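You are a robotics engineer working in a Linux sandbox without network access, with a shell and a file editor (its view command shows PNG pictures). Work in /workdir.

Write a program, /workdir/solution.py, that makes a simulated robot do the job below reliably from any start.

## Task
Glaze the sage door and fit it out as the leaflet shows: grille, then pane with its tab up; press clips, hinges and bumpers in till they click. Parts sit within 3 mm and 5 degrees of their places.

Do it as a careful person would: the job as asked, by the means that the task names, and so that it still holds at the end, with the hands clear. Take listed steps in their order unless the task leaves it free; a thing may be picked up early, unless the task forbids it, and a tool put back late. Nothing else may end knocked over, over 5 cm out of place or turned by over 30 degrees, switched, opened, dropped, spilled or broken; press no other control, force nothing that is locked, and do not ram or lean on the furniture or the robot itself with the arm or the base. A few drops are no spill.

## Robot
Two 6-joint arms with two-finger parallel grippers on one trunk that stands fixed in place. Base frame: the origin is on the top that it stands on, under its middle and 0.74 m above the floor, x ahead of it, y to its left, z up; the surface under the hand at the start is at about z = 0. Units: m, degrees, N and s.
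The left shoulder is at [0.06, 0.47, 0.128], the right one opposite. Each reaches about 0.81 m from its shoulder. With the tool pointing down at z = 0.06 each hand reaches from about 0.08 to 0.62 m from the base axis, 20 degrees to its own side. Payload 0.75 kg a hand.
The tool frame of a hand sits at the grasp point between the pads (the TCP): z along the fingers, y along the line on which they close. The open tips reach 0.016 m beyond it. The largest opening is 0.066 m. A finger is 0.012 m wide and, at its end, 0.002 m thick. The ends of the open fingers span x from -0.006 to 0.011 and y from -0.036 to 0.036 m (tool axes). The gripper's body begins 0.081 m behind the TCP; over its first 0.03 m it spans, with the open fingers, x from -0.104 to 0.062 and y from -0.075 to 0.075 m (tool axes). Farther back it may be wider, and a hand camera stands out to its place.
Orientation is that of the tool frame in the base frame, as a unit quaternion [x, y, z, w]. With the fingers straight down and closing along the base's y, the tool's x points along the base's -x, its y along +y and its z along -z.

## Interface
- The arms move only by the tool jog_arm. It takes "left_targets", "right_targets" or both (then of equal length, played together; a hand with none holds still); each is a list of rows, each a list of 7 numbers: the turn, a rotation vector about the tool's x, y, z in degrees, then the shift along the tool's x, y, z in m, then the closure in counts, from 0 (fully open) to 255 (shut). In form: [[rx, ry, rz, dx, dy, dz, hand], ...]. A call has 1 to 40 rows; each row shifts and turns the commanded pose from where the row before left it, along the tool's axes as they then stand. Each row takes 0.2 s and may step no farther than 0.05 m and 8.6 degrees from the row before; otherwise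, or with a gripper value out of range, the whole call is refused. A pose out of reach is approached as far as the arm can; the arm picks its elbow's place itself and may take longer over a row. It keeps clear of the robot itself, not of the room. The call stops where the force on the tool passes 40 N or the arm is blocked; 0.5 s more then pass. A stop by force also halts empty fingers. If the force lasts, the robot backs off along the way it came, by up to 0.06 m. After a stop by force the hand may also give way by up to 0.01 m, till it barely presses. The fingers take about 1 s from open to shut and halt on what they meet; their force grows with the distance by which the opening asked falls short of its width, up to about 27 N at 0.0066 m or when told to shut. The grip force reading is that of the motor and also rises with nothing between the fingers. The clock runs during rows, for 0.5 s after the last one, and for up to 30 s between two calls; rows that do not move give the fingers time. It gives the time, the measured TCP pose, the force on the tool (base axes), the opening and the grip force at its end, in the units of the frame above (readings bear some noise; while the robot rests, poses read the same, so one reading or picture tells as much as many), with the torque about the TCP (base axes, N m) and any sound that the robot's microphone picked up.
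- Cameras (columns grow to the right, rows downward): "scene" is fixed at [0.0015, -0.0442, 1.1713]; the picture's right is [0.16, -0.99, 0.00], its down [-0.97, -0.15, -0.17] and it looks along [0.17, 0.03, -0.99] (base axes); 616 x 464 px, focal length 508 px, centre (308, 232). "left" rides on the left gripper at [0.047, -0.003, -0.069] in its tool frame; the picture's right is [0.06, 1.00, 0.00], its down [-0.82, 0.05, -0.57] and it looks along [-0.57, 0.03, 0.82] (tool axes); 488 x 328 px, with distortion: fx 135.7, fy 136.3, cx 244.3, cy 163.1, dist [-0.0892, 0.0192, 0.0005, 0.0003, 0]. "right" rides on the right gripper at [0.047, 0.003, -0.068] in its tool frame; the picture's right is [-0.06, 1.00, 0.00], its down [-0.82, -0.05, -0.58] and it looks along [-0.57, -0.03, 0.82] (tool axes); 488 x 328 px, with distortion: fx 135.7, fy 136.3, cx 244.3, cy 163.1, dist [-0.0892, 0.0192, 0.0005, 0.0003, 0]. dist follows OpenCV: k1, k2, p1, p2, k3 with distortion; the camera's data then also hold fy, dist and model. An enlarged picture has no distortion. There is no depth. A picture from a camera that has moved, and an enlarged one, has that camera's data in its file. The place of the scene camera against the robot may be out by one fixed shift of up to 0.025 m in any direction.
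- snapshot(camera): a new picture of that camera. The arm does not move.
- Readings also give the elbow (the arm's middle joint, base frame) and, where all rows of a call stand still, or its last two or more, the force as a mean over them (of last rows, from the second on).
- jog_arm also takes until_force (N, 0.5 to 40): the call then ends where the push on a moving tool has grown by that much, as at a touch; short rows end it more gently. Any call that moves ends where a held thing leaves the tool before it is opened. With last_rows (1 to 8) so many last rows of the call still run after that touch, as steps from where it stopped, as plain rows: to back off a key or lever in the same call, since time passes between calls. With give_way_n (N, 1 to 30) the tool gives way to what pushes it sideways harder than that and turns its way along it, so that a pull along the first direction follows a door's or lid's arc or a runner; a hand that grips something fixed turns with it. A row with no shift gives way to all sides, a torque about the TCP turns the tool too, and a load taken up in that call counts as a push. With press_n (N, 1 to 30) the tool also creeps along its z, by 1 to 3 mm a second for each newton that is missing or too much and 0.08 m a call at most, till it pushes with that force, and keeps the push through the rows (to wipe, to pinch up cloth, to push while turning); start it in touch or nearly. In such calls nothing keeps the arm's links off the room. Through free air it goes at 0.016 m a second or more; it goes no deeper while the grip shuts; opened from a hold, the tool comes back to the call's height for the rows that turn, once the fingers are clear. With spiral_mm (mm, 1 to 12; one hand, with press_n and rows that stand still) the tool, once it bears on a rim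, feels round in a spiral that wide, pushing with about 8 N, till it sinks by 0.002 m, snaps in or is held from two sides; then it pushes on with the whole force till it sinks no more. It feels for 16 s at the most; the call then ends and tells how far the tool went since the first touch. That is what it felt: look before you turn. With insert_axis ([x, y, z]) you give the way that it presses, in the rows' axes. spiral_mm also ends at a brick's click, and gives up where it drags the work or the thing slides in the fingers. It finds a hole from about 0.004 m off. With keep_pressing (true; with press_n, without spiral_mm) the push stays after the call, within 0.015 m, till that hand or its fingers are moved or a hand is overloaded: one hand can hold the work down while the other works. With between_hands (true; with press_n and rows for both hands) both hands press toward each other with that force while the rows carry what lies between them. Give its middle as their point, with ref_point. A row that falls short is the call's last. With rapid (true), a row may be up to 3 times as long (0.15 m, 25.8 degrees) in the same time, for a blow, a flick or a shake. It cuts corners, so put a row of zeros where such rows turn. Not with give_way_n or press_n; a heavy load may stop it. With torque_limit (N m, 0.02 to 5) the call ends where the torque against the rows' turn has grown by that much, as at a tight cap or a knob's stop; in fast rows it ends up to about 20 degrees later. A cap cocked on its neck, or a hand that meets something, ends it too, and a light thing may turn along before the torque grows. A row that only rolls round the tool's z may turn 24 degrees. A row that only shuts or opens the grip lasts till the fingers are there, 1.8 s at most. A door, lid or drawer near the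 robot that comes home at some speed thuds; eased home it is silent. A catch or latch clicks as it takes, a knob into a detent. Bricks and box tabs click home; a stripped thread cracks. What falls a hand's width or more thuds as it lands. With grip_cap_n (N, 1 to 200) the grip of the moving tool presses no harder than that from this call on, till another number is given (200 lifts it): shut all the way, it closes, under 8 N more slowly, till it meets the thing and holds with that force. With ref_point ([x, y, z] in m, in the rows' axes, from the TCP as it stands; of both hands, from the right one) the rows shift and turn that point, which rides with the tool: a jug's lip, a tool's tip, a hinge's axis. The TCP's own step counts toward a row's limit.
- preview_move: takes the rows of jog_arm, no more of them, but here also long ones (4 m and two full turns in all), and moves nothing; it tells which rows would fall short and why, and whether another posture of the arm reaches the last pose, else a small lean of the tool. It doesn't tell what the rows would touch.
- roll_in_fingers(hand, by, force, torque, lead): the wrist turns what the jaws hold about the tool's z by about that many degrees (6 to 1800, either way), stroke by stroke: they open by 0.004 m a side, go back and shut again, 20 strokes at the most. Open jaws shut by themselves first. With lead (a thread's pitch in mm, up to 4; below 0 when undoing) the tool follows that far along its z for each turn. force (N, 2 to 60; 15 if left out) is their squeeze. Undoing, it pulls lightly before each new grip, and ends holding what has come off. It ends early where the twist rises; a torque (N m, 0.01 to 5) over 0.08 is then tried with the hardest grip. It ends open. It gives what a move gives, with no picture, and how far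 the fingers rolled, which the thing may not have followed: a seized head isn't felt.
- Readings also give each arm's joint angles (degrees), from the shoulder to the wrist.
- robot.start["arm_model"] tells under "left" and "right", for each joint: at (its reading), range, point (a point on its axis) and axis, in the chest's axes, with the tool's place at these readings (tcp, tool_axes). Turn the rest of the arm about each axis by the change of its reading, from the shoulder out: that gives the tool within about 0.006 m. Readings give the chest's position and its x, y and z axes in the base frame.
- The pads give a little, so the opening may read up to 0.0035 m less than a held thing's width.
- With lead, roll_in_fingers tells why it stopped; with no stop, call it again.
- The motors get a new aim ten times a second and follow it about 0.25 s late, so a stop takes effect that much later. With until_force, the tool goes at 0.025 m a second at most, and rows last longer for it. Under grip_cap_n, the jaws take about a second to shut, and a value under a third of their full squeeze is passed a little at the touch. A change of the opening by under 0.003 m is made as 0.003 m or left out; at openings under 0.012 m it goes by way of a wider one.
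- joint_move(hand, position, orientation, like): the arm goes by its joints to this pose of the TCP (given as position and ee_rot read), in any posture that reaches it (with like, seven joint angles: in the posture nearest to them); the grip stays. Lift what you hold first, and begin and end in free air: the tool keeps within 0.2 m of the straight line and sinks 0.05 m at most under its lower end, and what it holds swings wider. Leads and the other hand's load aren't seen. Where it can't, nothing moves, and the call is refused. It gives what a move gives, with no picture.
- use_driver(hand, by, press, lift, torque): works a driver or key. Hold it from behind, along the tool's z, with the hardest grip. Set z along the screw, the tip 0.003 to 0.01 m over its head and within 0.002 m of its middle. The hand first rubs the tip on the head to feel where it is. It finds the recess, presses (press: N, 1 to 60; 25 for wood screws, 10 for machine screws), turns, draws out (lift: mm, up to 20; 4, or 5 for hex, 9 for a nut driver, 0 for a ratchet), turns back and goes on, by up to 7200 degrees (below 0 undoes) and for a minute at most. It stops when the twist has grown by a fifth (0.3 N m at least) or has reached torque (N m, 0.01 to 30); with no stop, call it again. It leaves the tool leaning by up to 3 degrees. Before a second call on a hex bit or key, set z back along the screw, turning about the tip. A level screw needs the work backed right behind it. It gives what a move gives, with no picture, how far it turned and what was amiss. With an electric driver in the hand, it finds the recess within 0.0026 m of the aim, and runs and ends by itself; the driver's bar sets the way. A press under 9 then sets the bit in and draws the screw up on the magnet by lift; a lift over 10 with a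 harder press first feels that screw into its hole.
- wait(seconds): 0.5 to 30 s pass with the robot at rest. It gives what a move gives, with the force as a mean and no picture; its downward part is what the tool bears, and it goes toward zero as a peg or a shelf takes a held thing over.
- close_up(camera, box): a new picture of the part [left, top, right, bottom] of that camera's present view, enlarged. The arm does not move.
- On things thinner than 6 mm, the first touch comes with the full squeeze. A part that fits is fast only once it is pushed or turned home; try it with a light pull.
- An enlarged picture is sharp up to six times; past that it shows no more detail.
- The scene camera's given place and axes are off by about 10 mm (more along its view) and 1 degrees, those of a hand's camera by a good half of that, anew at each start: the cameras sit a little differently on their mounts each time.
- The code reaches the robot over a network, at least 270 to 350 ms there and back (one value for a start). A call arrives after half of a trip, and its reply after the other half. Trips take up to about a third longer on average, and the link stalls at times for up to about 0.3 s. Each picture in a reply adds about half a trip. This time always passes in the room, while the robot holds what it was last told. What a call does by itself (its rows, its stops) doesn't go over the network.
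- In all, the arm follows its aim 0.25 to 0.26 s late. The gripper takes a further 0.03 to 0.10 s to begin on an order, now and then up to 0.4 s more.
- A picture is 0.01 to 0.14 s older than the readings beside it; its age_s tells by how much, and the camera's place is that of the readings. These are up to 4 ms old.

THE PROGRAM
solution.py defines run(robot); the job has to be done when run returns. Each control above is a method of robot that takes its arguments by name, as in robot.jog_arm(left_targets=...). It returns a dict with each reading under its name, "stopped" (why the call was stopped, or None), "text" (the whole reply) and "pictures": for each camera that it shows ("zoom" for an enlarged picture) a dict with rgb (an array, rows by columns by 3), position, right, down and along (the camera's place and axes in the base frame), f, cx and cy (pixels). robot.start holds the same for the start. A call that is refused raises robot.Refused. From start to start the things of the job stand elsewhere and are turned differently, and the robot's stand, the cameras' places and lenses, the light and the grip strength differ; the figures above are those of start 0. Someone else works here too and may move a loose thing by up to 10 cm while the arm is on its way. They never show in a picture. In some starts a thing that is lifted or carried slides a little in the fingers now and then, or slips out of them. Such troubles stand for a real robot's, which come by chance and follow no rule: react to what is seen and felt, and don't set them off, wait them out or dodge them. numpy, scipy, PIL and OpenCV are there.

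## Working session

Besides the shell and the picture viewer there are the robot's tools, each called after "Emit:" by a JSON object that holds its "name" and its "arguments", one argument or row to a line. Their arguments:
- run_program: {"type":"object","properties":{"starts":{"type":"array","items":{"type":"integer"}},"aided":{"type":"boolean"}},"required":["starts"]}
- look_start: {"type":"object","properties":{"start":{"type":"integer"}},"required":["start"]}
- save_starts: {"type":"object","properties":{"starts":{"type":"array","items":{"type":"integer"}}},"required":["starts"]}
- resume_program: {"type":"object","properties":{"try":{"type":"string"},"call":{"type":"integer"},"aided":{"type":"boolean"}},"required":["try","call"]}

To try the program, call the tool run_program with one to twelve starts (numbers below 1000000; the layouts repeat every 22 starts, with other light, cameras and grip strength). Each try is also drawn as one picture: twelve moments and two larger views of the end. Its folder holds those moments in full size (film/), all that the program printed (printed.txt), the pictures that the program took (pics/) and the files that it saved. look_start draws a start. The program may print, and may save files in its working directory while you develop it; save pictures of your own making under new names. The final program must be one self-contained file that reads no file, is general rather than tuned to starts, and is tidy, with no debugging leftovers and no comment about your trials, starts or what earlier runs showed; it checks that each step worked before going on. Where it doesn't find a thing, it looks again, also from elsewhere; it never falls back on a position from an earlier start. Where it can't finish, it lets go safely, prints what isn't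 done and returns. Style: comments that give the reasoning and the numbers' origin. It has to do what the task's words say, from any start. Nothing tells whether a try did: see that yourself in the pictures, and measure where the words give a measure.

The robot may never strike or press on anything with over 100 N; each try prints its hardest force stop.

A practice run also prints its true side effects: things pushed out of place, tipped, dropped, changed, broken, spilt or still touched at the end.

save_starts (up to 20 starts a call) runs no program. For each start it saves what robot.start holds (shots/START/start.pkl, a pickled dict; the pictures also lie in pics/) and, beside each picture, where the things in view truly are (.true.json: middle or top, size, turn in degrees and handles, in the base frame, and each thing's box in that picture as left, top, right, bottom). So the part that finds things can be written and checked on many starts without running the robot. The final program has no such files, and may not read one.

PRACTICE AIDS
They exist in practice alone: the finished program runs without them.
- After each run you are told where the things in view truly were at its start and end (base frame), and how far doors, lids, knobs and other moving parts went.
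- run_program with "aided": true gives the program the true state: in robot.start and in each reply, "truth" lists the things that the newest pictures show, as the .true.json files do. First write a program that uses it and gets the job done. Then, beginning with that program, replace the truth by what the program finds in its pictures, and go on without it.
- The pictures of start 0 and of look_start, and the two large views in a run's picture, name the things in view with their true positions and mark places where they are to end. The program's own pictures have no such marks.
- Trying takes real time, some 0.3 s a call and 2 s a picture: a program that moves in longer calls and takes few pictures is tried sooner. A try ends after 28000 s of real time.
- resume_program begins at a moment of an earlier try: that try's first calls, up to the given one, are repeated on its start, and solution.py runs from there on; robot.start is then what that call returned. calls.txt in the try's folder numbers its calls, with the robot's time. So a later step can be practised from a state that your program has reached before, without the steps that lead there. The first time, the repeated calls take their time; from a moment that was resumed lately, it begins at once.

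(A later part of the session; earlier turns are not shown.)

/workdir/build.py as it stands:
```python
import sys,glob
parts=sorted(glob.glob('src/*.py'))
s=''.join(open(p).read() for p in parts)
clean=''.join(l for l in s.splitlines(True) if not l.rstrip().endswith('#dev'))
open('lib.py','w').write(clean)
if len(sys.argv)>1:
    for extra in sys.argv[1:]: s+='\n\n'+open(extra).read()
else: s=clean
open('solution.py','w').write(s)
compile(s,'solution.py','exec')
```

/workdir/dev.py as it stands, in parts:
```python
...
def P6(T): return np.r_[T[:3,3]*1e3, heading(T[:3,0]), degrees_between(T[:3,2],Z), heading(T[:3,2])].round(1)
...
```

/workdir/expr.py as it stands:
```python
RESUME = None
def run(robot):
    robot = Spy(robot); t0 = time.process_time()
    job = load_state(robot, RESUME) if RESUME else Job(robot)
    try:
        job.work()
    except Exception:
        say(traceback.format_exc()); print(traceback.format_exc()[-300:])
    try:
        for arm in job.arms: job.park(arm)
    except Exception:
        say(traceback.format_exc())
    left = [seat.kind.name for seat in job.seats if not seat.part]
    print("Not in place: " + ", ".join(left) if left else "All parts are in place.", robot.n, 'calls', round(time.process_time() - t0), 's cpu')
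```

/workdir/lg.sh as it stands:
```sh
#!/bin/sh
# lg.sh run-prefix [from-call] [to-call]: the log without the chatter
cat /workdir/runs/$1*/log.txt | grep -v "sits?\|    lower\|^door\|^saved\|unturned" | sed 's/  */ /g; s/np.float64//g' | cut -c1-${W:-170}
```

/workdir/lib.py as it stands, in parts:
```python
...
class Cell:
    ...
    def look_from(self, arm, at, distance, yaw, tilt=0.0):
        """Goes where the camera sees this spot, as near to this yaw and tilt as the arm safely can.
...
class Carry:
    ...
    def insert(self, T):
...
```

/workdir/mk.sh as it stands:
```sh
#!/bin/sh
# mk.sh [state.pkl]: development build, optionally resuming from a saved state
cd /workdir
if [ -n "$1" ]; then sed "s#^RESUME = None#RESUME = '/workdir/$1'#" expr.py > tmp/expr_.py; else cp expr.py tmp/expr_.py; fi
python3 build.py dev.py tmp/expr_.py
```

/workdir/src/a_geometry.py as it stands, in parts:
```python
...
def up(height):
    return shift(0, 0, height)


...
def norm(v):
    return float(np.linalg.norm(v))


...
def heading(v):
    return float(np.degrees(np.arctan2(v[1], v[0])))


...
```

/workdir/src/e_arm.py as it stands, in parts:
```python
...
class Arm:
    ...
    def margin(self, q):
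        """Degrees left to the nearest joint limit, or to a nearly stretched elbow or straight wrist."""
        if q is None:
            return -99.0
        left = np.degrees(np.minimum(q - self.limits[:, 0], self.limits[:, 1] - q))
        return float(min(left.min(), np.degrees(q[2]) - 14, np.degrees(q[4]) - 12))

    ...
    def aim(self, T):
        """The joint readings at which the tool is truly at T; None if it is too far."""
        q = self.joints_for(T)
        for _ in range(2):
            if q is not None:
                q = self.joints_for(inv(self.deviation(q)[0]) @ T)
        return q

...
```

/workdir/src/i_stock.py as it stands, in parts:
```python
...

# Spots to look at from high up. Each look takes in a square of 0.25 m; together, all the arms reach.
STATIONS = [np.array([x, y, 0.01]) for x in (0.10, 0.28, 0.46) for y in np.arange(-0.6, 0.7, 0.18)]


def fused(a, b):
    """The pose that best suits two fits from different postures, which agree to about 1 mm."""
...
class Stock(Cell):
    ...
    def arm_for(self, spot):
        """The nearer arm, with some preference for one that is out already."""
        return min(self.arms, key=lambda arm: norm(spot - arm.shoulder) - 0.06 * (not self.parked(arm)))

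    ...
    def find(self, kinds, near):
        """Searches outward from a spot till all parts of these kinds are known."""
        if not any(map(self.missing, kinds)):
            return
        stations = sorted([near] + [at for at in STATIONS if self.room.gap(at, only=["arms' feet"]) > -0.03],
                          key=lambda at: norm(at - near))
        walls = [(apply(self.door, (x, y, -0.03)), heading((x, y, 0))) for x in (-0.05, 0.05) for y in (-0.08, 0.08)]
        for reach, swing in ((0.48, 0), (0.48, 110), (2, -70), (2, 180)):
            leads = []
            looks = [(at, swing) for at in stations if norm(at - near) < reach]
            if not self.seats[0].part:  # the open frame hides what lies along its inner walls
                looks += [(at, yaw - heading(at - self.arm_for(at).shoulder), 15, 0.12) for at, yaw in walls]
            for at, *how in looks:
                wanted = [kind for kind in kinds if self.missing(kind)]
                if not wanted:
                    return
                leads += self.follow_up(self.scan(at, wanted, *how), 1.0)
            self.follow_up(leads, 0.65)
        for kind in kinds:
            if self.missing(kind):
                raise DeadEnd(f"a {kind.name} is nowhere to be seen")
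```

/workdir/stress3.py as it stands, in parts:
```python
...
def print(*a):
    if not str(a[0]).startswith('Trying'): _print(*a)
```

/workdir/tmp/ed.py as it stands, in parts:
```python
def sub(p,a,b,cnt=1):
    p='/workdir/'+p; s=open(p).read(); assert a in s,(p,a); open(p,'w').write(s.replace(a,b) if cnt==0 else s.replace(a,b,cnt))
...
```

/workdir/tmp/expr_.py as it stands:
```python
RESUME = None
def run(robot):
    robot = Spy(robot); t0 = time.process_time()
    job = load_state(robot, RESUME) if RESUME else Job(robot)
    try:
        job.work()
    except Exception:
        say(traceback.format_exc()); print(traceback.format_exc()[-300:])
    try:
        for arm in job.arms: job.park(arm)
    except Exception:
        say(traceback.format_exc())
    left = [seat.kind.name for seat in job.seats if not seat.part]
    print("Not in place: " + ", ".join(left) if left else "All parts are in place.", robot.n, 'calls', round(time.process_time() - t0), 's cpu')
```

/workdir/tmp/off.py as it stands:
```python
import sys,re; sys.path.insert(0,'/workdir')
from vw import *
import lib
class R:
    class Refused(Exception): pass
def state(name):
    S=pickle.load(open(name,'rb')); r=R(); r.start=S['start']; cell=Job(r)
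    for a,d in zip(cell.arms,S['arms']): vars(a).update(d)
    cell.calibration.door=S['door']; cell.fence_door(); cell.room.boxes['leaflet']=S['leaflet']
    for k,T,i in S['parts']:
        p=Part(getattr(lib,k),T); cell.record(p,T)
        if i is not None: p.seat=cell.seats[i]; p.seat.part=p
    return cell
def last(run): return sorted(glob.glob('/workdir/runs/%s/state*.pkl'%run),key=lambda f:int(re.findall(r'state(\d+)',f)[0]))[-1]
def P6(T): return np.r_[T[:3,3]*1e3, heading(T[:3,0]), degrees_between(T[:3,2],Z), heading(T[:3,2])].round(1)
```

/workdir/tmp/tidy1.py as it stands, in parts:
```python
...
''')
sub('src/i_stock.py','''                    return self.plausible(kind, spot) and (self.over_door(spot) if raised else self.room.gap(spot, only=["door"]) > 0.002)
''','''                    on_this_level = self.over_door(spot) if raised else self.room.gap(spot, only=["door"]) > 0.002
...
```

```bash
cd /workdir && python3 - <<'E'
import sys; sys.path.insert(0,'tmp')
from ed import *
sub('src/i_stock.py','''# Spots to look at from high up. Each look takes in a square of 0.25 m; together, all the arms reach.
STATIONS = [np.array([x, y, 0.01]) for x in (0.10, 0.28, 0.46) for y in np.arange(-0.6, 0.7, 0.18)]
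''','''# Spots to look at from high up. Each look takes in a square of 0.25 m; together, all the arms reach.
# The far ones, on either side of the leaflet, are for what has rolled away.
STATIONS = [np.array([x, y, 0.01]) for x in (0.10, 0.28, 0.46) for y in np.arange(-0.6, 0.7, 0.18)]
FAR_STATIONS = [np.array([0.64, y, 0.01]) for y in (-0.48, -0.28, 0.32, 0.5)]
''')
sub('src/i_stock.py','''            looks = [(at, swing) for at in stations if norm(at - near) < reach]
''','''            looks = [(at, swing) for at in stations if norm(at - near) < reach]
            looks += [(at, 0, 20) for at in FAR_STATIONS if swing and self.strayed]
''')
E
python3 build.py dev.py; cd tmp; cat > tfar2.py <<'E'
from off import *
c=state(last('043_start178'))
for a in c.arms: a.travel=lambda T,a=a: print('  ',a.side,P6(T),round(a.margin(a.aim(T))))
c.use=lambda a:a
for at in FAR_STATIONS:
    arm=c.arm_for(at); print(at,c.look_from(arm,at,.27,heading(at-arm.shoulder),20))
E
python3 tfar2.py
```

```text
   right [ 564.3 -478.7  286.6  179.   160.    -1. ] 40
[ 0.64 -0.48  0.01] True
   right [ 568.1 -303.5  286.6 -161.9  160.    18.1] 30
[ 0.64 -0.28  0.01] True
   left [566.7 339.  286.6 165.5 160.  -14.5] 35
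[0.64 0.32 0.01] True
   left [ 564.4  496.1  286.6 -177.   160.     3. ] 41
[0.64 0.5  0.01] True
```

```bash
cd /workdir && ./mk.sh && df -h . | tail -1; du -sh runs; grep -c "" solution.py; grep -n "^RESUME" solution.py
```

```text
/dev/vda        252G   23G   59G  28% /
21G	runs
2297
2284:RESUME = None
```

Emit:
{"name": "run_program", "arguments": {
  "starts": [182,185,187,188,189,190,191,192,193,194,195,204]
}}

```text
start 182: the program ran to its end; ended at 1916 s after 768 calls; force stops 0; side effects: gd bumper1 on the floor; picture: runs/045_start182/film.png
truly, at the start (base frame, m): glazing grille middle [0.351, 0.322, 0.025], turned 6.0 degrees; acrylic pane middle [0.334, 0.497, 0.036], turned 6.0 degrees; glazing clip middle [0.353, -0.456, 0.009], turned 113.0 degrees; glazing clip middle [0.141, -0.339, 0.009], turned 26.0 degrees; glazing clip middle [0.3, -0.237, 0.018], turned -14.0 degrees; glazing clip middle [0.225, -0.479, 0.009], turned -80.0 degrees; press-in hinge middle [0.45, -0.351, 0.016], turned 105.0 degrees; press-in hinge middle [0.098, -0.174, 0.014], turned -163.0 degrees; stem bumper middle [0.353, -0.112, 0.018], turned 114.0 degrees; stem bumper middle [0.027, -0.217, 0.006], turned 123.0 degrees; sage door middle [0.335, -0.005, 0.04], turned -90.0 degrees; fittings board middle [0.315, -0.34, 0.014], turned -90.0 degrees; leaflet middle [0.64, -0.051, 0.133], turned -83.0 degrees
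truly, at the end (base frame, m): glazing grille middle [0.336, -0.006, 0.041], turned 90.0 degrees; acrylic pane middle [0.335, -0.005, 0.06], turned 90.0 degrees; glazing clip middle [0.336, 0.119, 0.05], turned 7.0 degrees; glazing clip middle [0.256, -0.005, 0.05], turned -137.0 degrees; glazing clip middle [0.415, -0.005, 0.05], turned -162.0 degrees; glazing clip middle [0.335, -0.13, 0.05], turned -79.0 degrees; press-in hinge middle [0.457, 0.095, 0.057], turned -90.0 degrees; press-in hinge middle [0.456, -0.105, 0.057], turned -90.0 degrees; stem bumper middle [-0.481, 0.354, -0.733], turned 113.0 degrees; stem bumper middle [0.027, -0.217, 0.006], turned 123.0 degrees; glazing rest middle [0.342, 0.409, 0.011], turned -84.0 degrees; fittings board middle [0.315, -0.34, 0.014], turned -90.0 degrees
Trying again, as the grille didn't come up with the hand.
Trying again, as the left arm stopped on its way (the held thing left the tool).
Trying again, as something keeps the fingers from the grille.
Trying again, as the right arm stopped on its way (the held thing left the tool).
  step(*arguments)
    ~~~~^^^^^^^^^^^^
  File "solution.py", line 2173, in advance
    self.find([kind], self.lost)
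    ~~~~~~~~~^^^^^^^^^^^^^^^^^^^
  File "solution.py", line 1662, in find
    raise DeadEnd(f"a {kind.name} is nowhere to be seen")
<run_path>.DeadEnd: a bumper is nowhere to be seen

Not in place: bumper, bumper 768 calls 110 s cpu

start 185: the program ran to its end; ended at 1123 s after 518 calls; force stops 0; side effects: none; picture: runs/045_start185/film.png
truly, at the start (base frame, m): glazing grille middle [0.319, 0.396, 0.025], turned -18.0 degrees; acrylic pane middle [0.373, 0.563, 0.036], turned -18.0 degrees; glazing clip middle [0.462, -0.225, 0.009], turned -4.0 degrees; glazing clip middle [0.156, -0.203, 0.009], turned 61.0 degrees; glazing clip middle [0.304, -0.408, 0.009], turned 23.0 degrees; glazing clip middle [0.153, -0.156, 0.009], turned -123.0 degrees; press-in hinge middle [0.37, -0.395, 0.016], turned 0.0 degrees; press-in hinge middle [0.481, -0.362, 0.014], turned -76.0 degrees; stem bumper middle [0.062, -0.172, 0.006], turned -53.0 degrees; stem bumper middle [0.311, -0.243, 0.016], turned -70.0 degrees; sage door middle [0.335, 0.045, 0.04], turned -90.0 degrees; fittings board middle [0.315, -0.29, 0.014], turned -90.0 degrees; leaflet middle [0.613, 0.058, 0.133], turned -90.0 degrees
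truly, at the end (base frame, m): glazing grille middle [0.334, 0.046, 0.041], turned 90.0 degrees; acrylic pane middle [0.336, 0.045, 0.06], turned 90.0 degrees; glazing clip middle [0.334, -0.079, 0.05], turned -5.0 degrees; glazing clip middle [0.414, 0.046, 0.05], turned -45.0 degrees; glazing clip middle [0.255, 0.046, 0.05], turned -39.0 degrees; glazing clip middle [0.335, 0.17, 0.05], turned 177.0 degrees; press-in hinge middle [0.456, 0.145, 0.057], turned -90.0 degrees; press-in hinge middle [0.455, -0.055, 0.057], turned -90.0 degrees; stem bumper middle [0.231, -0.102, 0.051], turned -80.0 degrees; stem bumper middle [0.233, 0.194, 0.051], turned 22.0 degrees; glazing rest middle [0.346, 0.48, 0.011], turned -108.0 degrees; fittings board middle [0.315, -0.29, 0.014], turned -90.0 degrees
Trying again, as the right arm stopped on its way (the held thing left the tool).
Trying again, as the hinge didn't come up with the hand.
All parts are in place. 518 calls 116 s cpu

start 187: the program ran to its end; ended at 1301 s after 556 calls; force stops 0; side effects: none; picture: runs/045_start187/film.png
truly, at the start (base frame, m): glazing grille middle [0.357, 0.424, 0.025], turned 25.0 degrees; acrylic pane middle [0.282, 0.583, 0.036], turned 25.0 degrees; glazing clip middle [0.299, -0.368, 0.009], turned -28.0 degrees; glazing clip middle [0.185, -0.366, 0.009], turned 110.0 degrees; glazing clip middle [0.303, -0.122, 0.013], turned 62.0 degrees; glazing clip middle [0.254, -0.34, 0.018], turned -70.0 degrees; press-in hinge middle [0.031, -0.169, 0.014], turned 40.0 degrees; press-in hinge middle [0.355, -0.244, 0.023], turned 50.0 degrees; stem bumper middle [0.284, 0.133, 0.018], turned -90.0 degrees; stem bumper middle [0.474, -0.383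, 0.006], turned -154.0 degrees; sage door middle [0.335, 0.095, 0.04], turned -90.0 degrees; fittings board middle [0.315, -0.24, 0.014], turned -90.0 degrees; leaflet middle [0.636, 0.015, 0.133], turned -94.0 degrees; glazing rest middle [0.319, 0.503, 0.011], turned -65.0 degrees
truly, at the end (base frame, m): glazing grille middle [0.336, 0.096, 0.041], turned 90.0 degrees; acrylic pane middle [0.336, 0.096, 0.06], turned 90.0 degrees; glazing clip middle [0.335, 0.22, 0.05], turned -118.0 degrees; glazing clip middle [0.336, -0.029, 0.05], turned -71.0 degrees; glazing clip middle [0.256, 0.096, 0.05], turned -151.0 degrees; glazing clip middle [0.415, 0.096, 0.05], turned 96.0 degrees; press-in hinge middle [0.457, -0.004, 0.057], turned -90.0 degrees; press-in hinge middle [0.456, 0.196, 0.057], turned -90.0 degrees; stem bumper middle [0.232, 0.243, 0.051], turned 1.0 degrees; stem bumper middle [0.233, -0.053, 0.051], turned -84.0 degrees; glazing rest middle [0.319, 0.503, 0.011], turned -65.0 degrees; fittings board middle [0.315, -0.24, 0.014], turned -90.0 degrees; sage door middle [0.335, 0.096, 0.04], turned -90.0 degrees
Trying again, as the clip isn't where it was.
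All parts are in place. 556 calls 184 s cpu

start 188: the program ran to its end; ended at 1074 s after 487 calls; force stops 0; side effects: none; picture: runs/045_start188/film.png
truly, at the start (base frame, m): glazing grille middle [0.327, 0.308, 0.025], turned -1.0 degrees; acrylic pane middle [0.331, 0.484, 0.036], turned -1.0 degrees; glazing clip middle [0.361, -0.283, 0.018], turned 2.0 degrees; glazing clip middle [0.273, -0.24, 0.009], turned 54.0 degrees; glazing clip middle [0.221, -0.272, 0.018], turned 174.0 degrees; glazing clip middle [0.11, -0.211, 0.009], turned -5.0 degrees; press-in hinge middle [0.465, -0.287, 0.02], turned -107.0 degrees; press-in hinge middle [0.4, -0.506, 0.017], turned -170.0 degrees; stem bumper middle [0.224, -0.397, 0.015], turned 149.0 degrees; stem bumper middle [0.289, -0.451, 0.015], turned -65.0 degrees; fittings board middle [0.331, -0.365, 0.014], turned -99.0 degrees; glazing rest middle [0.329, 0.396, 0.011], turned -91.0 degrees
truly, at the end (base frame, m): glazing grille middle [0.286, -0.004, 0.041], turned 90.0 degrees; acrylic pane middle [0.286, -0.003, 0.06], turned -90.0 degrees; glazing clip middle [0.285, -0.129, 0.05], turned 2.0 degrees; glazing clip middle [0.365, -0.004, 0.05], turned -97.0 degrees; glazing clip middle [0.285, 0.12, 0.05], turned 83.0 degrees; glazing clip middle [0.206, -0.004, 0.05], turned -49.0 degrees; press-in hinge middle [0.406, 0.096, 0.057], turned -90.0 degrees; press-in hinge middle [0.406, -0.104, 0.057], turned -90.0 degrees; stem bumper middle [0.182, -0.152, 0.051], turned -110.0 degrees; stem bumper middle [0.182, 0.144, 0.051], turned 22.0 degrees; glazing rest middle [0.329, 0.396, 0.011], turned -91.0 degrees; fittings board middle [0.338, -0.366, 0.014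], turned -99.0 degrees
Trying again, as something keeps the fingers from the bumper.
Trying again, as something keeps the fingers from the bumper.
All parts are in place. 487 calls 130 s cpu

start 189: the program ran to its end; ended at 1070 s after 483 calls; force stops 0; side effects: none; picture: runs/045_start189/film.png
truly, at the start (base frame, m): glazing grille middle [0.362, 0.357, 0.025], turned -3.0 degrees; acrylic pane middle [0.372, 0.532, 0.036], turned -3.0 degrees; glazing clip middle [0.152, -0.261, 0.009], turned 143.0 degrees; glazing clip middle [0.137, -0.078, 0.009], turned -180.0 degrees; glazing clip middle [0.154, -0.196, 0.009], turned 47.0 degrees; glazing clip middle [0.493, -0.333, 0.009], turned 87.0 degrees; press-in hinge middle [0.423, -0.252, 0.027], turned 61.0 degrees; press-in hinge middle [0.318, -0.387, 0.023], turned 46.0 degrees; stem bumper middle [0.107, -0.017, 0.006], turned -37.0 degrees; stem bumper middle [0.266, -0.231, 0.007], turned 44.0 degrees; sage door middle [0.335, 0.045, 0.04], turned -90.0 degrees; fittings board middle [0.345, -0.341, 0.014], turned -70.0 degrees; leaflet middle [0.633, 0.039, 0.133], turned -92.0 degrees; glazing rest middle [0.367, 0.444, 0.011], turned -93.0 degrees
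truly, at the end (base frame, m): glazing grille middle [0.335, 0.045, 0.041], turned 90.0 degrees; acrylic pane middle [0.334, 0.046, 0.06], turned 90.0 degrees; glazing clip middle [0.255, 0.046, 0.05], turned 71.0 degrees; glazing clip middle [0.334, 0.17, 0.05], turned 150.0 degrees; glazing clip middle [0.414, 0.046, 0.05], turned -59.0 degrees; glazing clip middle [0.334, -0.079, 0.05], turned 87.0 degrees; press-in hinge middle [0.455, -0.054, 0.057], turned -90.0 degrees; press-in hinge middle [0.455, 0.146, 0.057], turned -90.0 degrees; stem bumper middle [0.231, -0.102, 0.051], turned -58.0 degrees; stem bumper middle [0.231, 0.194, 0.051], turned 168.0 degrees; glazing rest middle [0.367, 0.444, 0.011], turned -93.0 degrees; fittings board middle [0.345, -0.341, 0.014], turned -70.0 degrees
All parts are in place. 483 calls 80 s cpu

start 190: the program ran to its end; ended at 1361 s after 611 calls; force stops 0; side effects: none; picture: runs/045_start190/film.png
truly, at the start (base frame, m): glazing grille middle [0.392, 0.359, 0.025], turned 5.0 degrees; acrylic pane middle [0.378, 0.534, 0.036], turned 5.0 degrees; glazing clip middle [0.239, -0.191, 0.009], turned 53.0 degrees; glazing clip middle [0.451, -0.198, 0.012], turned -161.0 degrees; glazing clip middle [0.364, -0.403, 0.018], turned -58.0 degrees; glazing clip middle [0.353, -0.321, 0.018], turned 125.0 degrees; press-in hinge middle [0.159, -0.07, 0.014], turned 6.0 degrees; press-in hinge middle [0.049, -0.313, 0.014], turned -100.0 degrees; stem bumper middle [0.077, -0.157, 0.006], turned 152.0 degrees; stem bumper middle [0.389, -0.326, 0.015], turned 71.0 degrees; sage door middle [0.335, 0.045, 0.04], turned -90.0 degrees; fittings board middle [0.344, -0.315, 0.014], turned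 -97.0 degrees; leaflet middle [0.642, -0.058, 0.133], turned -82.0 degrees
truly, at the end (base frame, m): glazing grille middle [0.336, 0.045, 0.041], turned -90.0 degrees; acrylic pane middle [0.336, 0.044, 0.06], turned 90.0 degrees; glazing clip middle [0.335, 0.169, 0.05], turned 8.0 degrees; glazing clip middle [0.255, 0.045, 0.05], turned 93.0 degrees; glazing clip middle [0.335, -0.08, 0.05], turned -57.0 degrees; glazing clip middle [0.414, 0.045, 0.05], turned 20.0 degrees; press-in hinge middle [0.456, 0.145, 0.057], turned -90.0 degrees; press-in hinge middle [0.456, -0.055, 0.057], turned -90.0 degrees; stem bumper middle [0.232, -0.103, 0.051], turned 29.0 degrees; stem bumper middle [0.232, 0.193, 0.051], turned -119.0 degrees; glazing rest middle [0.385, 0.446, 0.011], turned -85.0 degrees; fittings board middle [0.345, -0.315, 0.014], turned -97.0 degrees
Trying again, as the clip doesn't go into its place.
All parts are in place. 611 calls 116 s cpu

start 191: the program ran to its end; ended at 1552 s after 628 calls; force stops 0; side effects: none; picture: runs/045_start191/film.png
truly, at the start (base frame, m): glazing grille middle [0.367, 0.416, 0.025], turned 2.0 degrees; acrylic pane middle [0.363, 0.592, 0.036], turned 2.0 degrees; glazing clip middle [0.336, -0.339, 0.018], turned -63.0 degrees; glazing clip middle [0.122, -0.123, 0.009], turned 53.0 degrees; glazing clip middle [0.142, 0.065, 0.009], turned -174.0 degrees; glazing clip middle [0.206, -0.404, 0.009], turned -71.0 degrees; press-in hinge middle [0.434, -0.406, 0.016], turned 146.0 degrees; press-in hinge middle [0.115, -0.23, 0.014], turned -35.0 degrees; stem bumper middle [0.356, -0.202, 0.015], turned 134.0 degrees; sage door middle [0.335, 0.095, 0.04], turned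 -90.0 degrees; fittings board middle [0.391, -0.27, 0.014], turned -96.0 degrees; leaflet middle [0.609, 0.079, 0.133], turned -93.0 degrees
truly, at the end (base frame, m): glazing grille middle [0.334, 0.096, 0.041], turned 90.0 degrees; acrylic pane middle [0.335, 0.095, 0.06], turned 90.0 degrees; glazing clip middle [0.414, 0.096, 0.05], turned 164.0 degrees; glazing clip middle [0.334, -0.028, 0.05], turned 8.0 degrees; glazing clip middle [0.255, 0.096, 0.05], turned 96.0 degrees; glazing clip middle [0.334, 0.221, 0.05], turned 155.0 degrees; press-in hinge middle [0.455, 0.196, 0.057], turned -89.0 degrees; press-in hinge middle [0.455, -0.004, 0.057], turned -90.0 degrees; stem bumper middle [0.231, -0.052, 0.051], turned -62.0 degrees; stem bumper middle [0.231, 0.244, 0.051], turned 16.0 degrees; glazing rest middle [0.365, 0.504, 0.011], turned -88.0 degrees; fittings board middle [0.391, -0.27, 0.014], turned -96.0 degrees; sage door middle [0.334, 0.096, 0.04], turned -90.0 degrees
All parts are in place. 628 calls 244 s cpu

start 192: the program ran to its end; ended at 1234 s after 521 calls; force stops 0; side effects: none; picture: runs/045_start192/film.png
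truly, at the start (base frame, m): glazing grille middle [0.431, 0.416, 0.025], turned 7.0 degrees; acrylic pane middle [0.408, 0.59, 0.036], turned 7.0 degrees; glazing clip middle [0.138, 0.009, 0.009], turned 99.0 degrees; glazing clip middle [0.362, -0.146, 0.009], turned -3.0 degrees; glazing clip middle [0.139, 0.048, 0.009], turned -94.0 degrees; glazing clip middle [0.439, -0.123, 0.009], turned 74.0 degrees; press-in hinge middle [0.194, -0.267, 0.015], turned 128.0 degrees; press-in hinge middle [0.481, -0.299, 0.023], turned 168.0 degrees; stem bumper middle [0.423, -0.349, 0.015], turned -157.0 degrees; stem bumper middle [0.319, 0.046, 0.018], turned -29.0 degrees; sage door middle [0.335, 0.095, 0.04], turned -90.0 degrees; fittings board middle [0.354, -0.262, 0.014], turned -80.0 degrees; leaflet middle [0.653, 0.089, 0.133], turned -90.0 degrees; glazing rest middle [0.42, 0.503, 0.011], turned -83.0 degrees
truly, at the end (base frame, m): glazing grille middle [0.335, 0.096, 0.041], turned 90.0 degrees; acrylic pane middle [0.336, 0.095, 0.06], turned 90.0 degrees; glazing clip middle [0.336, -0.029, 0.05], turned -17.0 degrees; glazing clip middle [0.335, 0.22, 0.05], turned 58.0 degrees; glazing clip middle [0.415, 0.096, 0.05], turned -78.0 degrees; glazing clip middle [0.256, 0.095, 0.05], turned -134.0 degrees; press-in hinge middle [0.456, -0.004, 0.057], turned -90.0 degrees; press-in hinge middle [0.456, 0.196, 0.057], turned -90.0 degrees; stem bumper middle [0.233, -0.053, 0.051], turned -84.0 degrees; stem bumper middle [0.232, 0.243, 0.051], turned 5.0 degrees; glazing rest middle [0.42, 0.503, 0.011], turned -83.0 degrees; fittings board middle [0.354, -0.263, 0.014], turned -80.0 degrees; sage door middle [0.335, 0.096, 0.04], turned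 -90.0 degrees
All parts are in place. 521 calls 157 s cpu

start 193: the program ran to its end; ended at 1826 s after 753 calls; force stops 0; side effects: none; picture: runs/045_start193/film.png
truly, at the start (base frame, m): glazing grille middle [0.309, 0.411, 0.025], turned 5.0 degrees; acrylic pane middle [0.295, 0.586, 0.036], turned 5.0 degrees; glazing clip middle [0.137, 0.132, 0.009], turned 97.0 degrees; glazing clip middle [0.404, -0.165, 0.018], turned -130.0 degrees; glazing clip middle [0.212, -0.363, 0.009], turned 179.0 degrees; glazing clip middle [0.388, -0.26, 0.018], turned -160.0 degrees; press-in hinge middle [0.148, -0.25, 0.014], turned 108.0 degrees; press-in hinge middle [0.52, -0.293, 0.022], turned 54.0 degrees; stem bumper middle [0.152, -0.022, 0.006], turned -92.0 degrees; stem bumper middle [0.104, -0.171, 0.006], turned 124.0 degrees; sage door middle [0.335, 0.095, 0.04], turned -90.0 degrees; fittings board middle [0.391, -0.236, 0.014], turned -91.0 degrees; leaflet middle [0.634, 0.12, 0.133], turned -85.0 degrees; glazing rest middle [0.302, 0.499, 0.011], turned -85.0 degrees
truly, at the end (base frame, m): glazing grille middle [0.337, 0.094, 0.041], turned 90.0 degrees; acrylic pane middle [0.336, 0.095, 0.06], turned 90.0 degrees; glazing clip middle [0.256, 0.095, 0.05], turned -103.0 degrees; glazing clip middle [0.336, 0.219, 0.05], turned -131.0 degrees; glazing clip middle [0.336, -0.03, 0.05], turned 15.0 degrees; glazing clip middle [0.415, 0.095, 0.05], turned -146.0 degrees; press-in hinge middle [0.457, 0.195, 0.057], turned -90.0 degrees; press-in hinge middle [0.457, -0.005, 0.057], turned -90.0 degrees; stem bumper middle [0.233, -0.053, 0.051], turned -51.0 degrees; glazing rest middle [0.302, 0.499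, 0.011], turned -85.0 degrees; fittings board middle [0.391, -0.236, 0.014], turned -91.0 degrees; sage door middle [0.336, 0.095, 0.04], turned -90.0 degrees
Trying again, as the right arm stopped on its way (the held thing left the tool).
Trying again, as something keeps the fingers from the clip.
All parts are in place. 753 calls 236 s cpu

start 194: the program ran to its end; ended at 1492 s after 624 calls; force stops 0; side effects: none; picture: runs/045_start194/film.png
truly, at the start (base frame, m): glazing grille middle [0.401, 0.476, 0.025], turned -8.0 degrees; acrylic pane middle [0.425, 0.65, 0.036], turned -8.0 degrees; glazing clip middle [0.296, -0.299, 0.018], turned 178.0 degrees; glazing clip middle [0.293, -0.26, 0.018], turned 172.0 degrees; glazing clip middle [0.465, -0.094, 0.009], turned 142.0 degrees; glazing clip middle [0.304, -0.347, 0.009], turned 43.0 degrees; press-in hinge middle [0.276, -0.103, 0.023], turned 86.0 degrees; press-in hinge middle [0.38, -0.223, 0.023], turned -174.0 degrees; stem bumper middle [0.071, 0.05, 0.006], turned 162.0 degrees; stem bumper middle [0.3, -0.195, 0.015], turned -103.0 degrees; sage door middle [0.335, 0.145, 0.04], turned -90.0 degrees; fittings board middle [0.31, -0.195, 0.014], turned -89.0 degrees; leaflet middle [0.648, 0.107, 0.133], turned -88.0 degrees; glazing rest middle [0.413, 0.563, 0.011], turned -98.0 degrees
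truly, at the end (base frame, m): glazing grille middle [0.336, 0.144, 0.041], turned 90.0 degrees; acrylic pane middle [0.336, 0.144, 0.06], turned 90.0 degrees; glazing clip middle [0.336, 0.269, 0.05], turned 83.0 degrees; glazing clip middle [0.415, 0.144, 0.05], turned 66.0 degrees; glazing clip middle [0.256, 0.144, 0.05], turned 118.0 degrees; glazing clip middle [0.336, 0.02, 0.05], turned -63.0 degrees; press-in hinge middle [0.457, 0.244, 0.057], turned -90.0 degrees; press-in hinge middle [0.457, 0.044, 0.057], turned -90.0 degrees; stem bumper middle [0.233, -0.004, 0.051], turned -117.0 degrees; stem bumper middle [0.233, 0.292, 0.051], turned 55.0 degrees; glazing rest middle [0.413, 0.563, 0.011], turned -98.0 degrees; fittings board middle [0.31, -0.195, 0.014], turned -89.0 degrees; sage door middle [0.336, 0.144, 0.04], turned -90.0 degrees
All parts are in place. 624 calls 247 s cpu

start 195: the program ran to its end; ended at 1314 s after 580 calls; force stops 0; side effects: none; picture: runs/045_start195/film.png
truly, at the start (base frame, m): glazing grille middle [0.309, 0.349, 0.025], turned -4.0 degrees; acrylic pane middle [0.321, 0.525, 0.036], turned -4.0 degrees; glazing clip middle [0.107, -0.218, 0.009], turned 46.0 degrees; glazing clip middle [0.419, -0.352, 0.009], turned 102.0 degrees; glazing clip middle [0.183, -0.21, 0.017], turned 148.0 degrees; glazing clip middle [0.104, -0.157, 0.009], turned 166.0 degrees; press-in hinge middle [0.271, -0.474, 0.014], turned 131.0 degrees; press-in hinge middle [0.387, -0.188, 0.016], turned 93.0 degrees; stem bumper middle [0.22, -0.043, 0.018], turned -164.0 degrees; sage door middle [0.285, 0.045, 0.04], turned -90.0 degrees; fittings board middle [0.265, -0.29, 0.014], turned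 -90.0 degrees; leaflet middle [0.596, -0.064, 0.133], turned -89.0 degrees
truly, at the end (base frame, m): glazing grille middle [0.285, 0.043, 0.041], turned -90.0 degrees; acrylic pane middle [0.286, 0.045, 0.06], turned 90.0 degrees; glazing clip middle [0.285, -0.08, 0.05], turned 60.0 degrees; glazing clip middle [0.364, 0.044, 0.05], turned -3.0 degrees; glazing clip middle [0.285, 0.169, 0.05], turned -142.0 degrees; glazing clip middle [0.205, 0.044, 0.05], turned 151.0 degrees; press-in hinge middle [0.406, -0.056, 0.057], turned -90.0 degrees; press-in hinge middle [0.406, 0.144, 0.057], turned -90.0 degrees; stem bumper middle [0.182, -0.104, 0.051], turned 19.0 degrees; stem bumper middle [0.182, 0.192, 0.051], turned 39.0 degrees; glazing rest middle [0.315, 0.437, 0.011], turned -94.0 degrees; fittings board middle [0.265, -0.29, 0.014], turned -90.0 degrees
Trying again, as the left arm stopped on its way (the held thing left the tool).
All parts are in place. 580 calls 120 s cpu

start 204: the program ran to its end; ended at 1222 s after 545 calls; force stops 0; side effects: none; picture: runs/045_start204/film.png
truly, at the start (base frame, m): glazing grille middle [0.351, 0.322, 0.025], turned 6.0 degrees; acrylic pane middle [0.334, 0.497, 0.036], turned 6.0 degrees; glazing clip middle [0.353, -0.456, 0.009], turned 113.0 degrees; glazing clip middle [0.141, -0.339, 0.009], turned 26.0 degrees; glazing clip middle [0.3, -0.237, 0.018], turned -14.0 degrees; glazing clip middle [0.225, -0.479, 0.009], turned -80.0 degrees; press-in hinge middle [0.45, -0.351, 0.016], turned 105.0 degrees; press-in hinge middle [0.098, -0.174, 0.014], turned -163.0 degrees; stem bumper middle [0.353, -0.112, 0.018], turned 114.0 degrees; stem bumper middle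 [0.027, -0.217, 0.006], turned 123.0 degrees; fittings board middle [0.315, -0.34, 0.014], turned -90.0 degrees; glazing rest middle [0.342, 0.409, 0.011], turned -84.0 degrees; sage door middle [0.335, -0.005, 0.04], turned -90.0 degrees
truly, at the end (base frame, m): glazing grille middle [0.336, -0.005, 0.041], turned 90.0 degrees; acrylic pane middle [0.335, -0.004, 0.06], turned 90.0 degrees; glazing clip middle [0.335, 0.12, 0.05], turned 8.0 degrees; glazing clip middle [0.255, -0.005, 0.05], turned -139.0 degrees; glazing clip middle [0.414, -0.005, 0.05], turned -163.0 degrees; glazing clip middle [0.335, -0.129, 0.05], turned -80.0 degrees; press-in hinge middle [0.456, 0.095, 0.057], turned -90.0 degrees; press-in hinge middle [0.456, -0.104, 0.057], turned -89.0 degrees; stem bumper middle [0.231, 0.143, 0.051], turned -48.0 degrees; stem bumper middle [0.232, -0.153, 0.051], turned -99.0 degrees; glazing rest middle [0.342, 0.409, 0.011], turned -84.0 degrees; fittings board middle [0.315, -0.34, 0.014], turned -90.0 degrees
All parts are in place. 545 calls 104 s cpu
```

```bash
cd /workdir; W=170 ./lg.sh 045_start182 | grep -n "LEG\|TROUBLE\|SEAT\|gripped\|put \|examined bumper" | cut -c1-170 | head -70
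```

```text
35: examined bumper [((0.63), (0.6)), ((0.6), (0.63))] [ 31.1 -218.8 6.5 -127.7 91.7 122.3]
51: examined bumper [((0.5), (0.61)), ((0.36), (0.18))] [ 357.5 -115.6 18.3 -141.5 91.5 113.7]
52:LEG bumper right 144 costs 3.651 3.651 [ 357.5 -115.6 18.4 -66.3 92. 113.7] tilts [20, 20] w 0 to [ 241.5 -102.2 56.6 179.6 92. -0.4] False
56: gripped 154 13.200 [-0.56 0.35 -0.55 0.21 -0.44 0.24]
57: put 160 [-1.03 0.74 0.83 0.37 -0.21 0.61]
60: examined bumper [((0.71), (0.8)), ((0.78), (0.7))] [ 241.5 -102.8 56.3 127. 91.1 -0.7]
61:SEAT grille [0. 0.]
62:LEG grille left 166 costs 0.000 0.000 [ 357.5 319.2 29.8 5.2 0.3 -128.4] tilts [0, 0] w 0.014 to [339.9 -7.8 45. 89.6 0. 0. ] True
66: gripped 176 12.800 [-0.07 -0.43 -0.48 0.1 -0.02 0.21]
67:TROUBLE 177 the grille didn't come up with the hand
72:LEG grille left 185 costs 0.000 0.000 [ 356.6 319.5 29.8 5. 0.3 -125.2] tilts [0, 0] w 0.014 to [339.9 -7.8 45. 89.6 0. 0. ] True
76: gripped 194 12.800 [ 0.55 -0.07 -0.65 -0.05 0.05 -0.14]
78:TROUBLE 197 the left arm stopped on its way (the held thing left the tool)
83:LEG grille left 205 costs 0.000 0.000 [346.9 3.6 58.6 87.2 0.1 -40.8] tilts [0, 0] w 0.014 to [339.9 -7.8 45. 89.6 0. 0. ] True
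87:TROUBLE 214 something keeps the fingers from the grille
91:LEG grille left 220 costs 8.002 2.103 [346.8 3.7 58.3 87.2 0.1 -61.8] tilts [35, 35] w 0.014 to [339.9 -7.8 45. 89.6 0. 0. ] True
95: gripped 229 12.800 [ 0.4 -0.7 -0.27 0.04 0.21 -0.19]
105:SEAT pane [0. 0.]
106:LEG pane left 244 costs 0.764 2.715 [341.9 495.2 26.3 5.2 0.6 -94.1] tilts [35, 35] w 0.002 to [339.9 -7.8 49. 89.6 0. 0. ] True
110: gripped 254 0.800 [-0.68 0.06 0.06 -0.11 -0.13 -0.07]
121:SEAT clip [79.5 0. ]
122:LEG clip right 271 costs 0.063 0.147 [ 303.1 -239.6 17.6 0. 0. 0. ] tilts [10, 10] w 0.024 to [ 419.4 -8.3 50. -150. 0. 0. ] True
126: gripped 281 22.000 [-0.2 -0.14 1.41 0.13 0.17 0.02]
137:SEAT clip [ 0. 124.5]
138:LEG clip right 302 costs 0.391 1.101 [ 354.1 -458.7 8.5 0. 0. 0. ] tilts [25, 25] w 0.024 to [ 340.7 116.7 50. -105. 0. 0. ] True
142: gripped 311 21.600 [-0.96 0.31 -0.75 -0.08 -0.09 0.09]
153:SEAT clip [ 0. -124.5]
154:LEG clip right 332 costs 0.586 0.391 [ 226.1 -480.4 8.3 0. 0. 0. ] tilts [25, 25] w 0.024 to [ 339.1 -132.3 50. 0. 0. 0. ] True
158: gripped 342 22.000 [ 0.23 0.94 0.54 -0.1 0.11 0.14]
170:SEAT clip [-79.5 0. ]
171:LEG clip right 366 costs 0.796 0.562 [ 143.5 -340.5 8.2 60. 0. 0. ] tilts [30, 30] w 0.024 to [ 260.4 -7.3 50. -105. 0. 0. ] True
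175: gripped 375 22.000 [-0.06 -0.08 0.75 0.04 0.09 0.03]
186:SEAT hinge [ 97.5 100. ]
187:LEG hinge right 395 costs 1.223 1.126 [ 474.7 -349.1 15.3 -164.6 12. -172.3] tilts [18, 9] w 0.016 to [305.2 44.8 65.3 89.6 21. 89.6] False
191: gripped 405 17.200 [ 0.03 0.41 -1.32 -0.29 -0.39 0.13]
194: put 412 [ 0.69 -1.5 2.08 -0.39 -0.71 -0.18]
198:LEG hinge left 419 costs 0.082 0.063 [306.8 46. 65.4 89.7 20.8 93. ] tilts [11, 10] w 0.016 to [438. 91.6 50. -0.4 0. 0. ] True
202: gripped 429 17.200 [0.63 0.84 0.58 0.05 0.03 0.39]
216:SEAT hinge [ 97.5 -100. ]
217:LEG hinge right 460 costs 1.823 0.033 [ 95.5 -151.8 16.5 -73.6 21.1 -71.9] tilts [26, 5] w 0.016 to [ 436.8 -108.4 50. -0.4 0. 0. ] True
221: gripped 470 17.200 [-0.05 -0.21 -0.65 0.05 0.02 -0.42]
233:SEAT bumper [-103. 148.]
234:LEG bumper right 492 costs 0.856 1.891 [ 241.5 -102.8 56.4 179.3 92. -0.7] tilts [37, 55] w 0.013 to [237.8 140.8 50. 120. 0. 0. ] True
238: gripped 502 11.200 [ 0.75 -0.43 -0.13 0.01 -0.23 -0.19]
240:TROUBLE 505 the right arm stopped on its way (the held thing left the tool)
```

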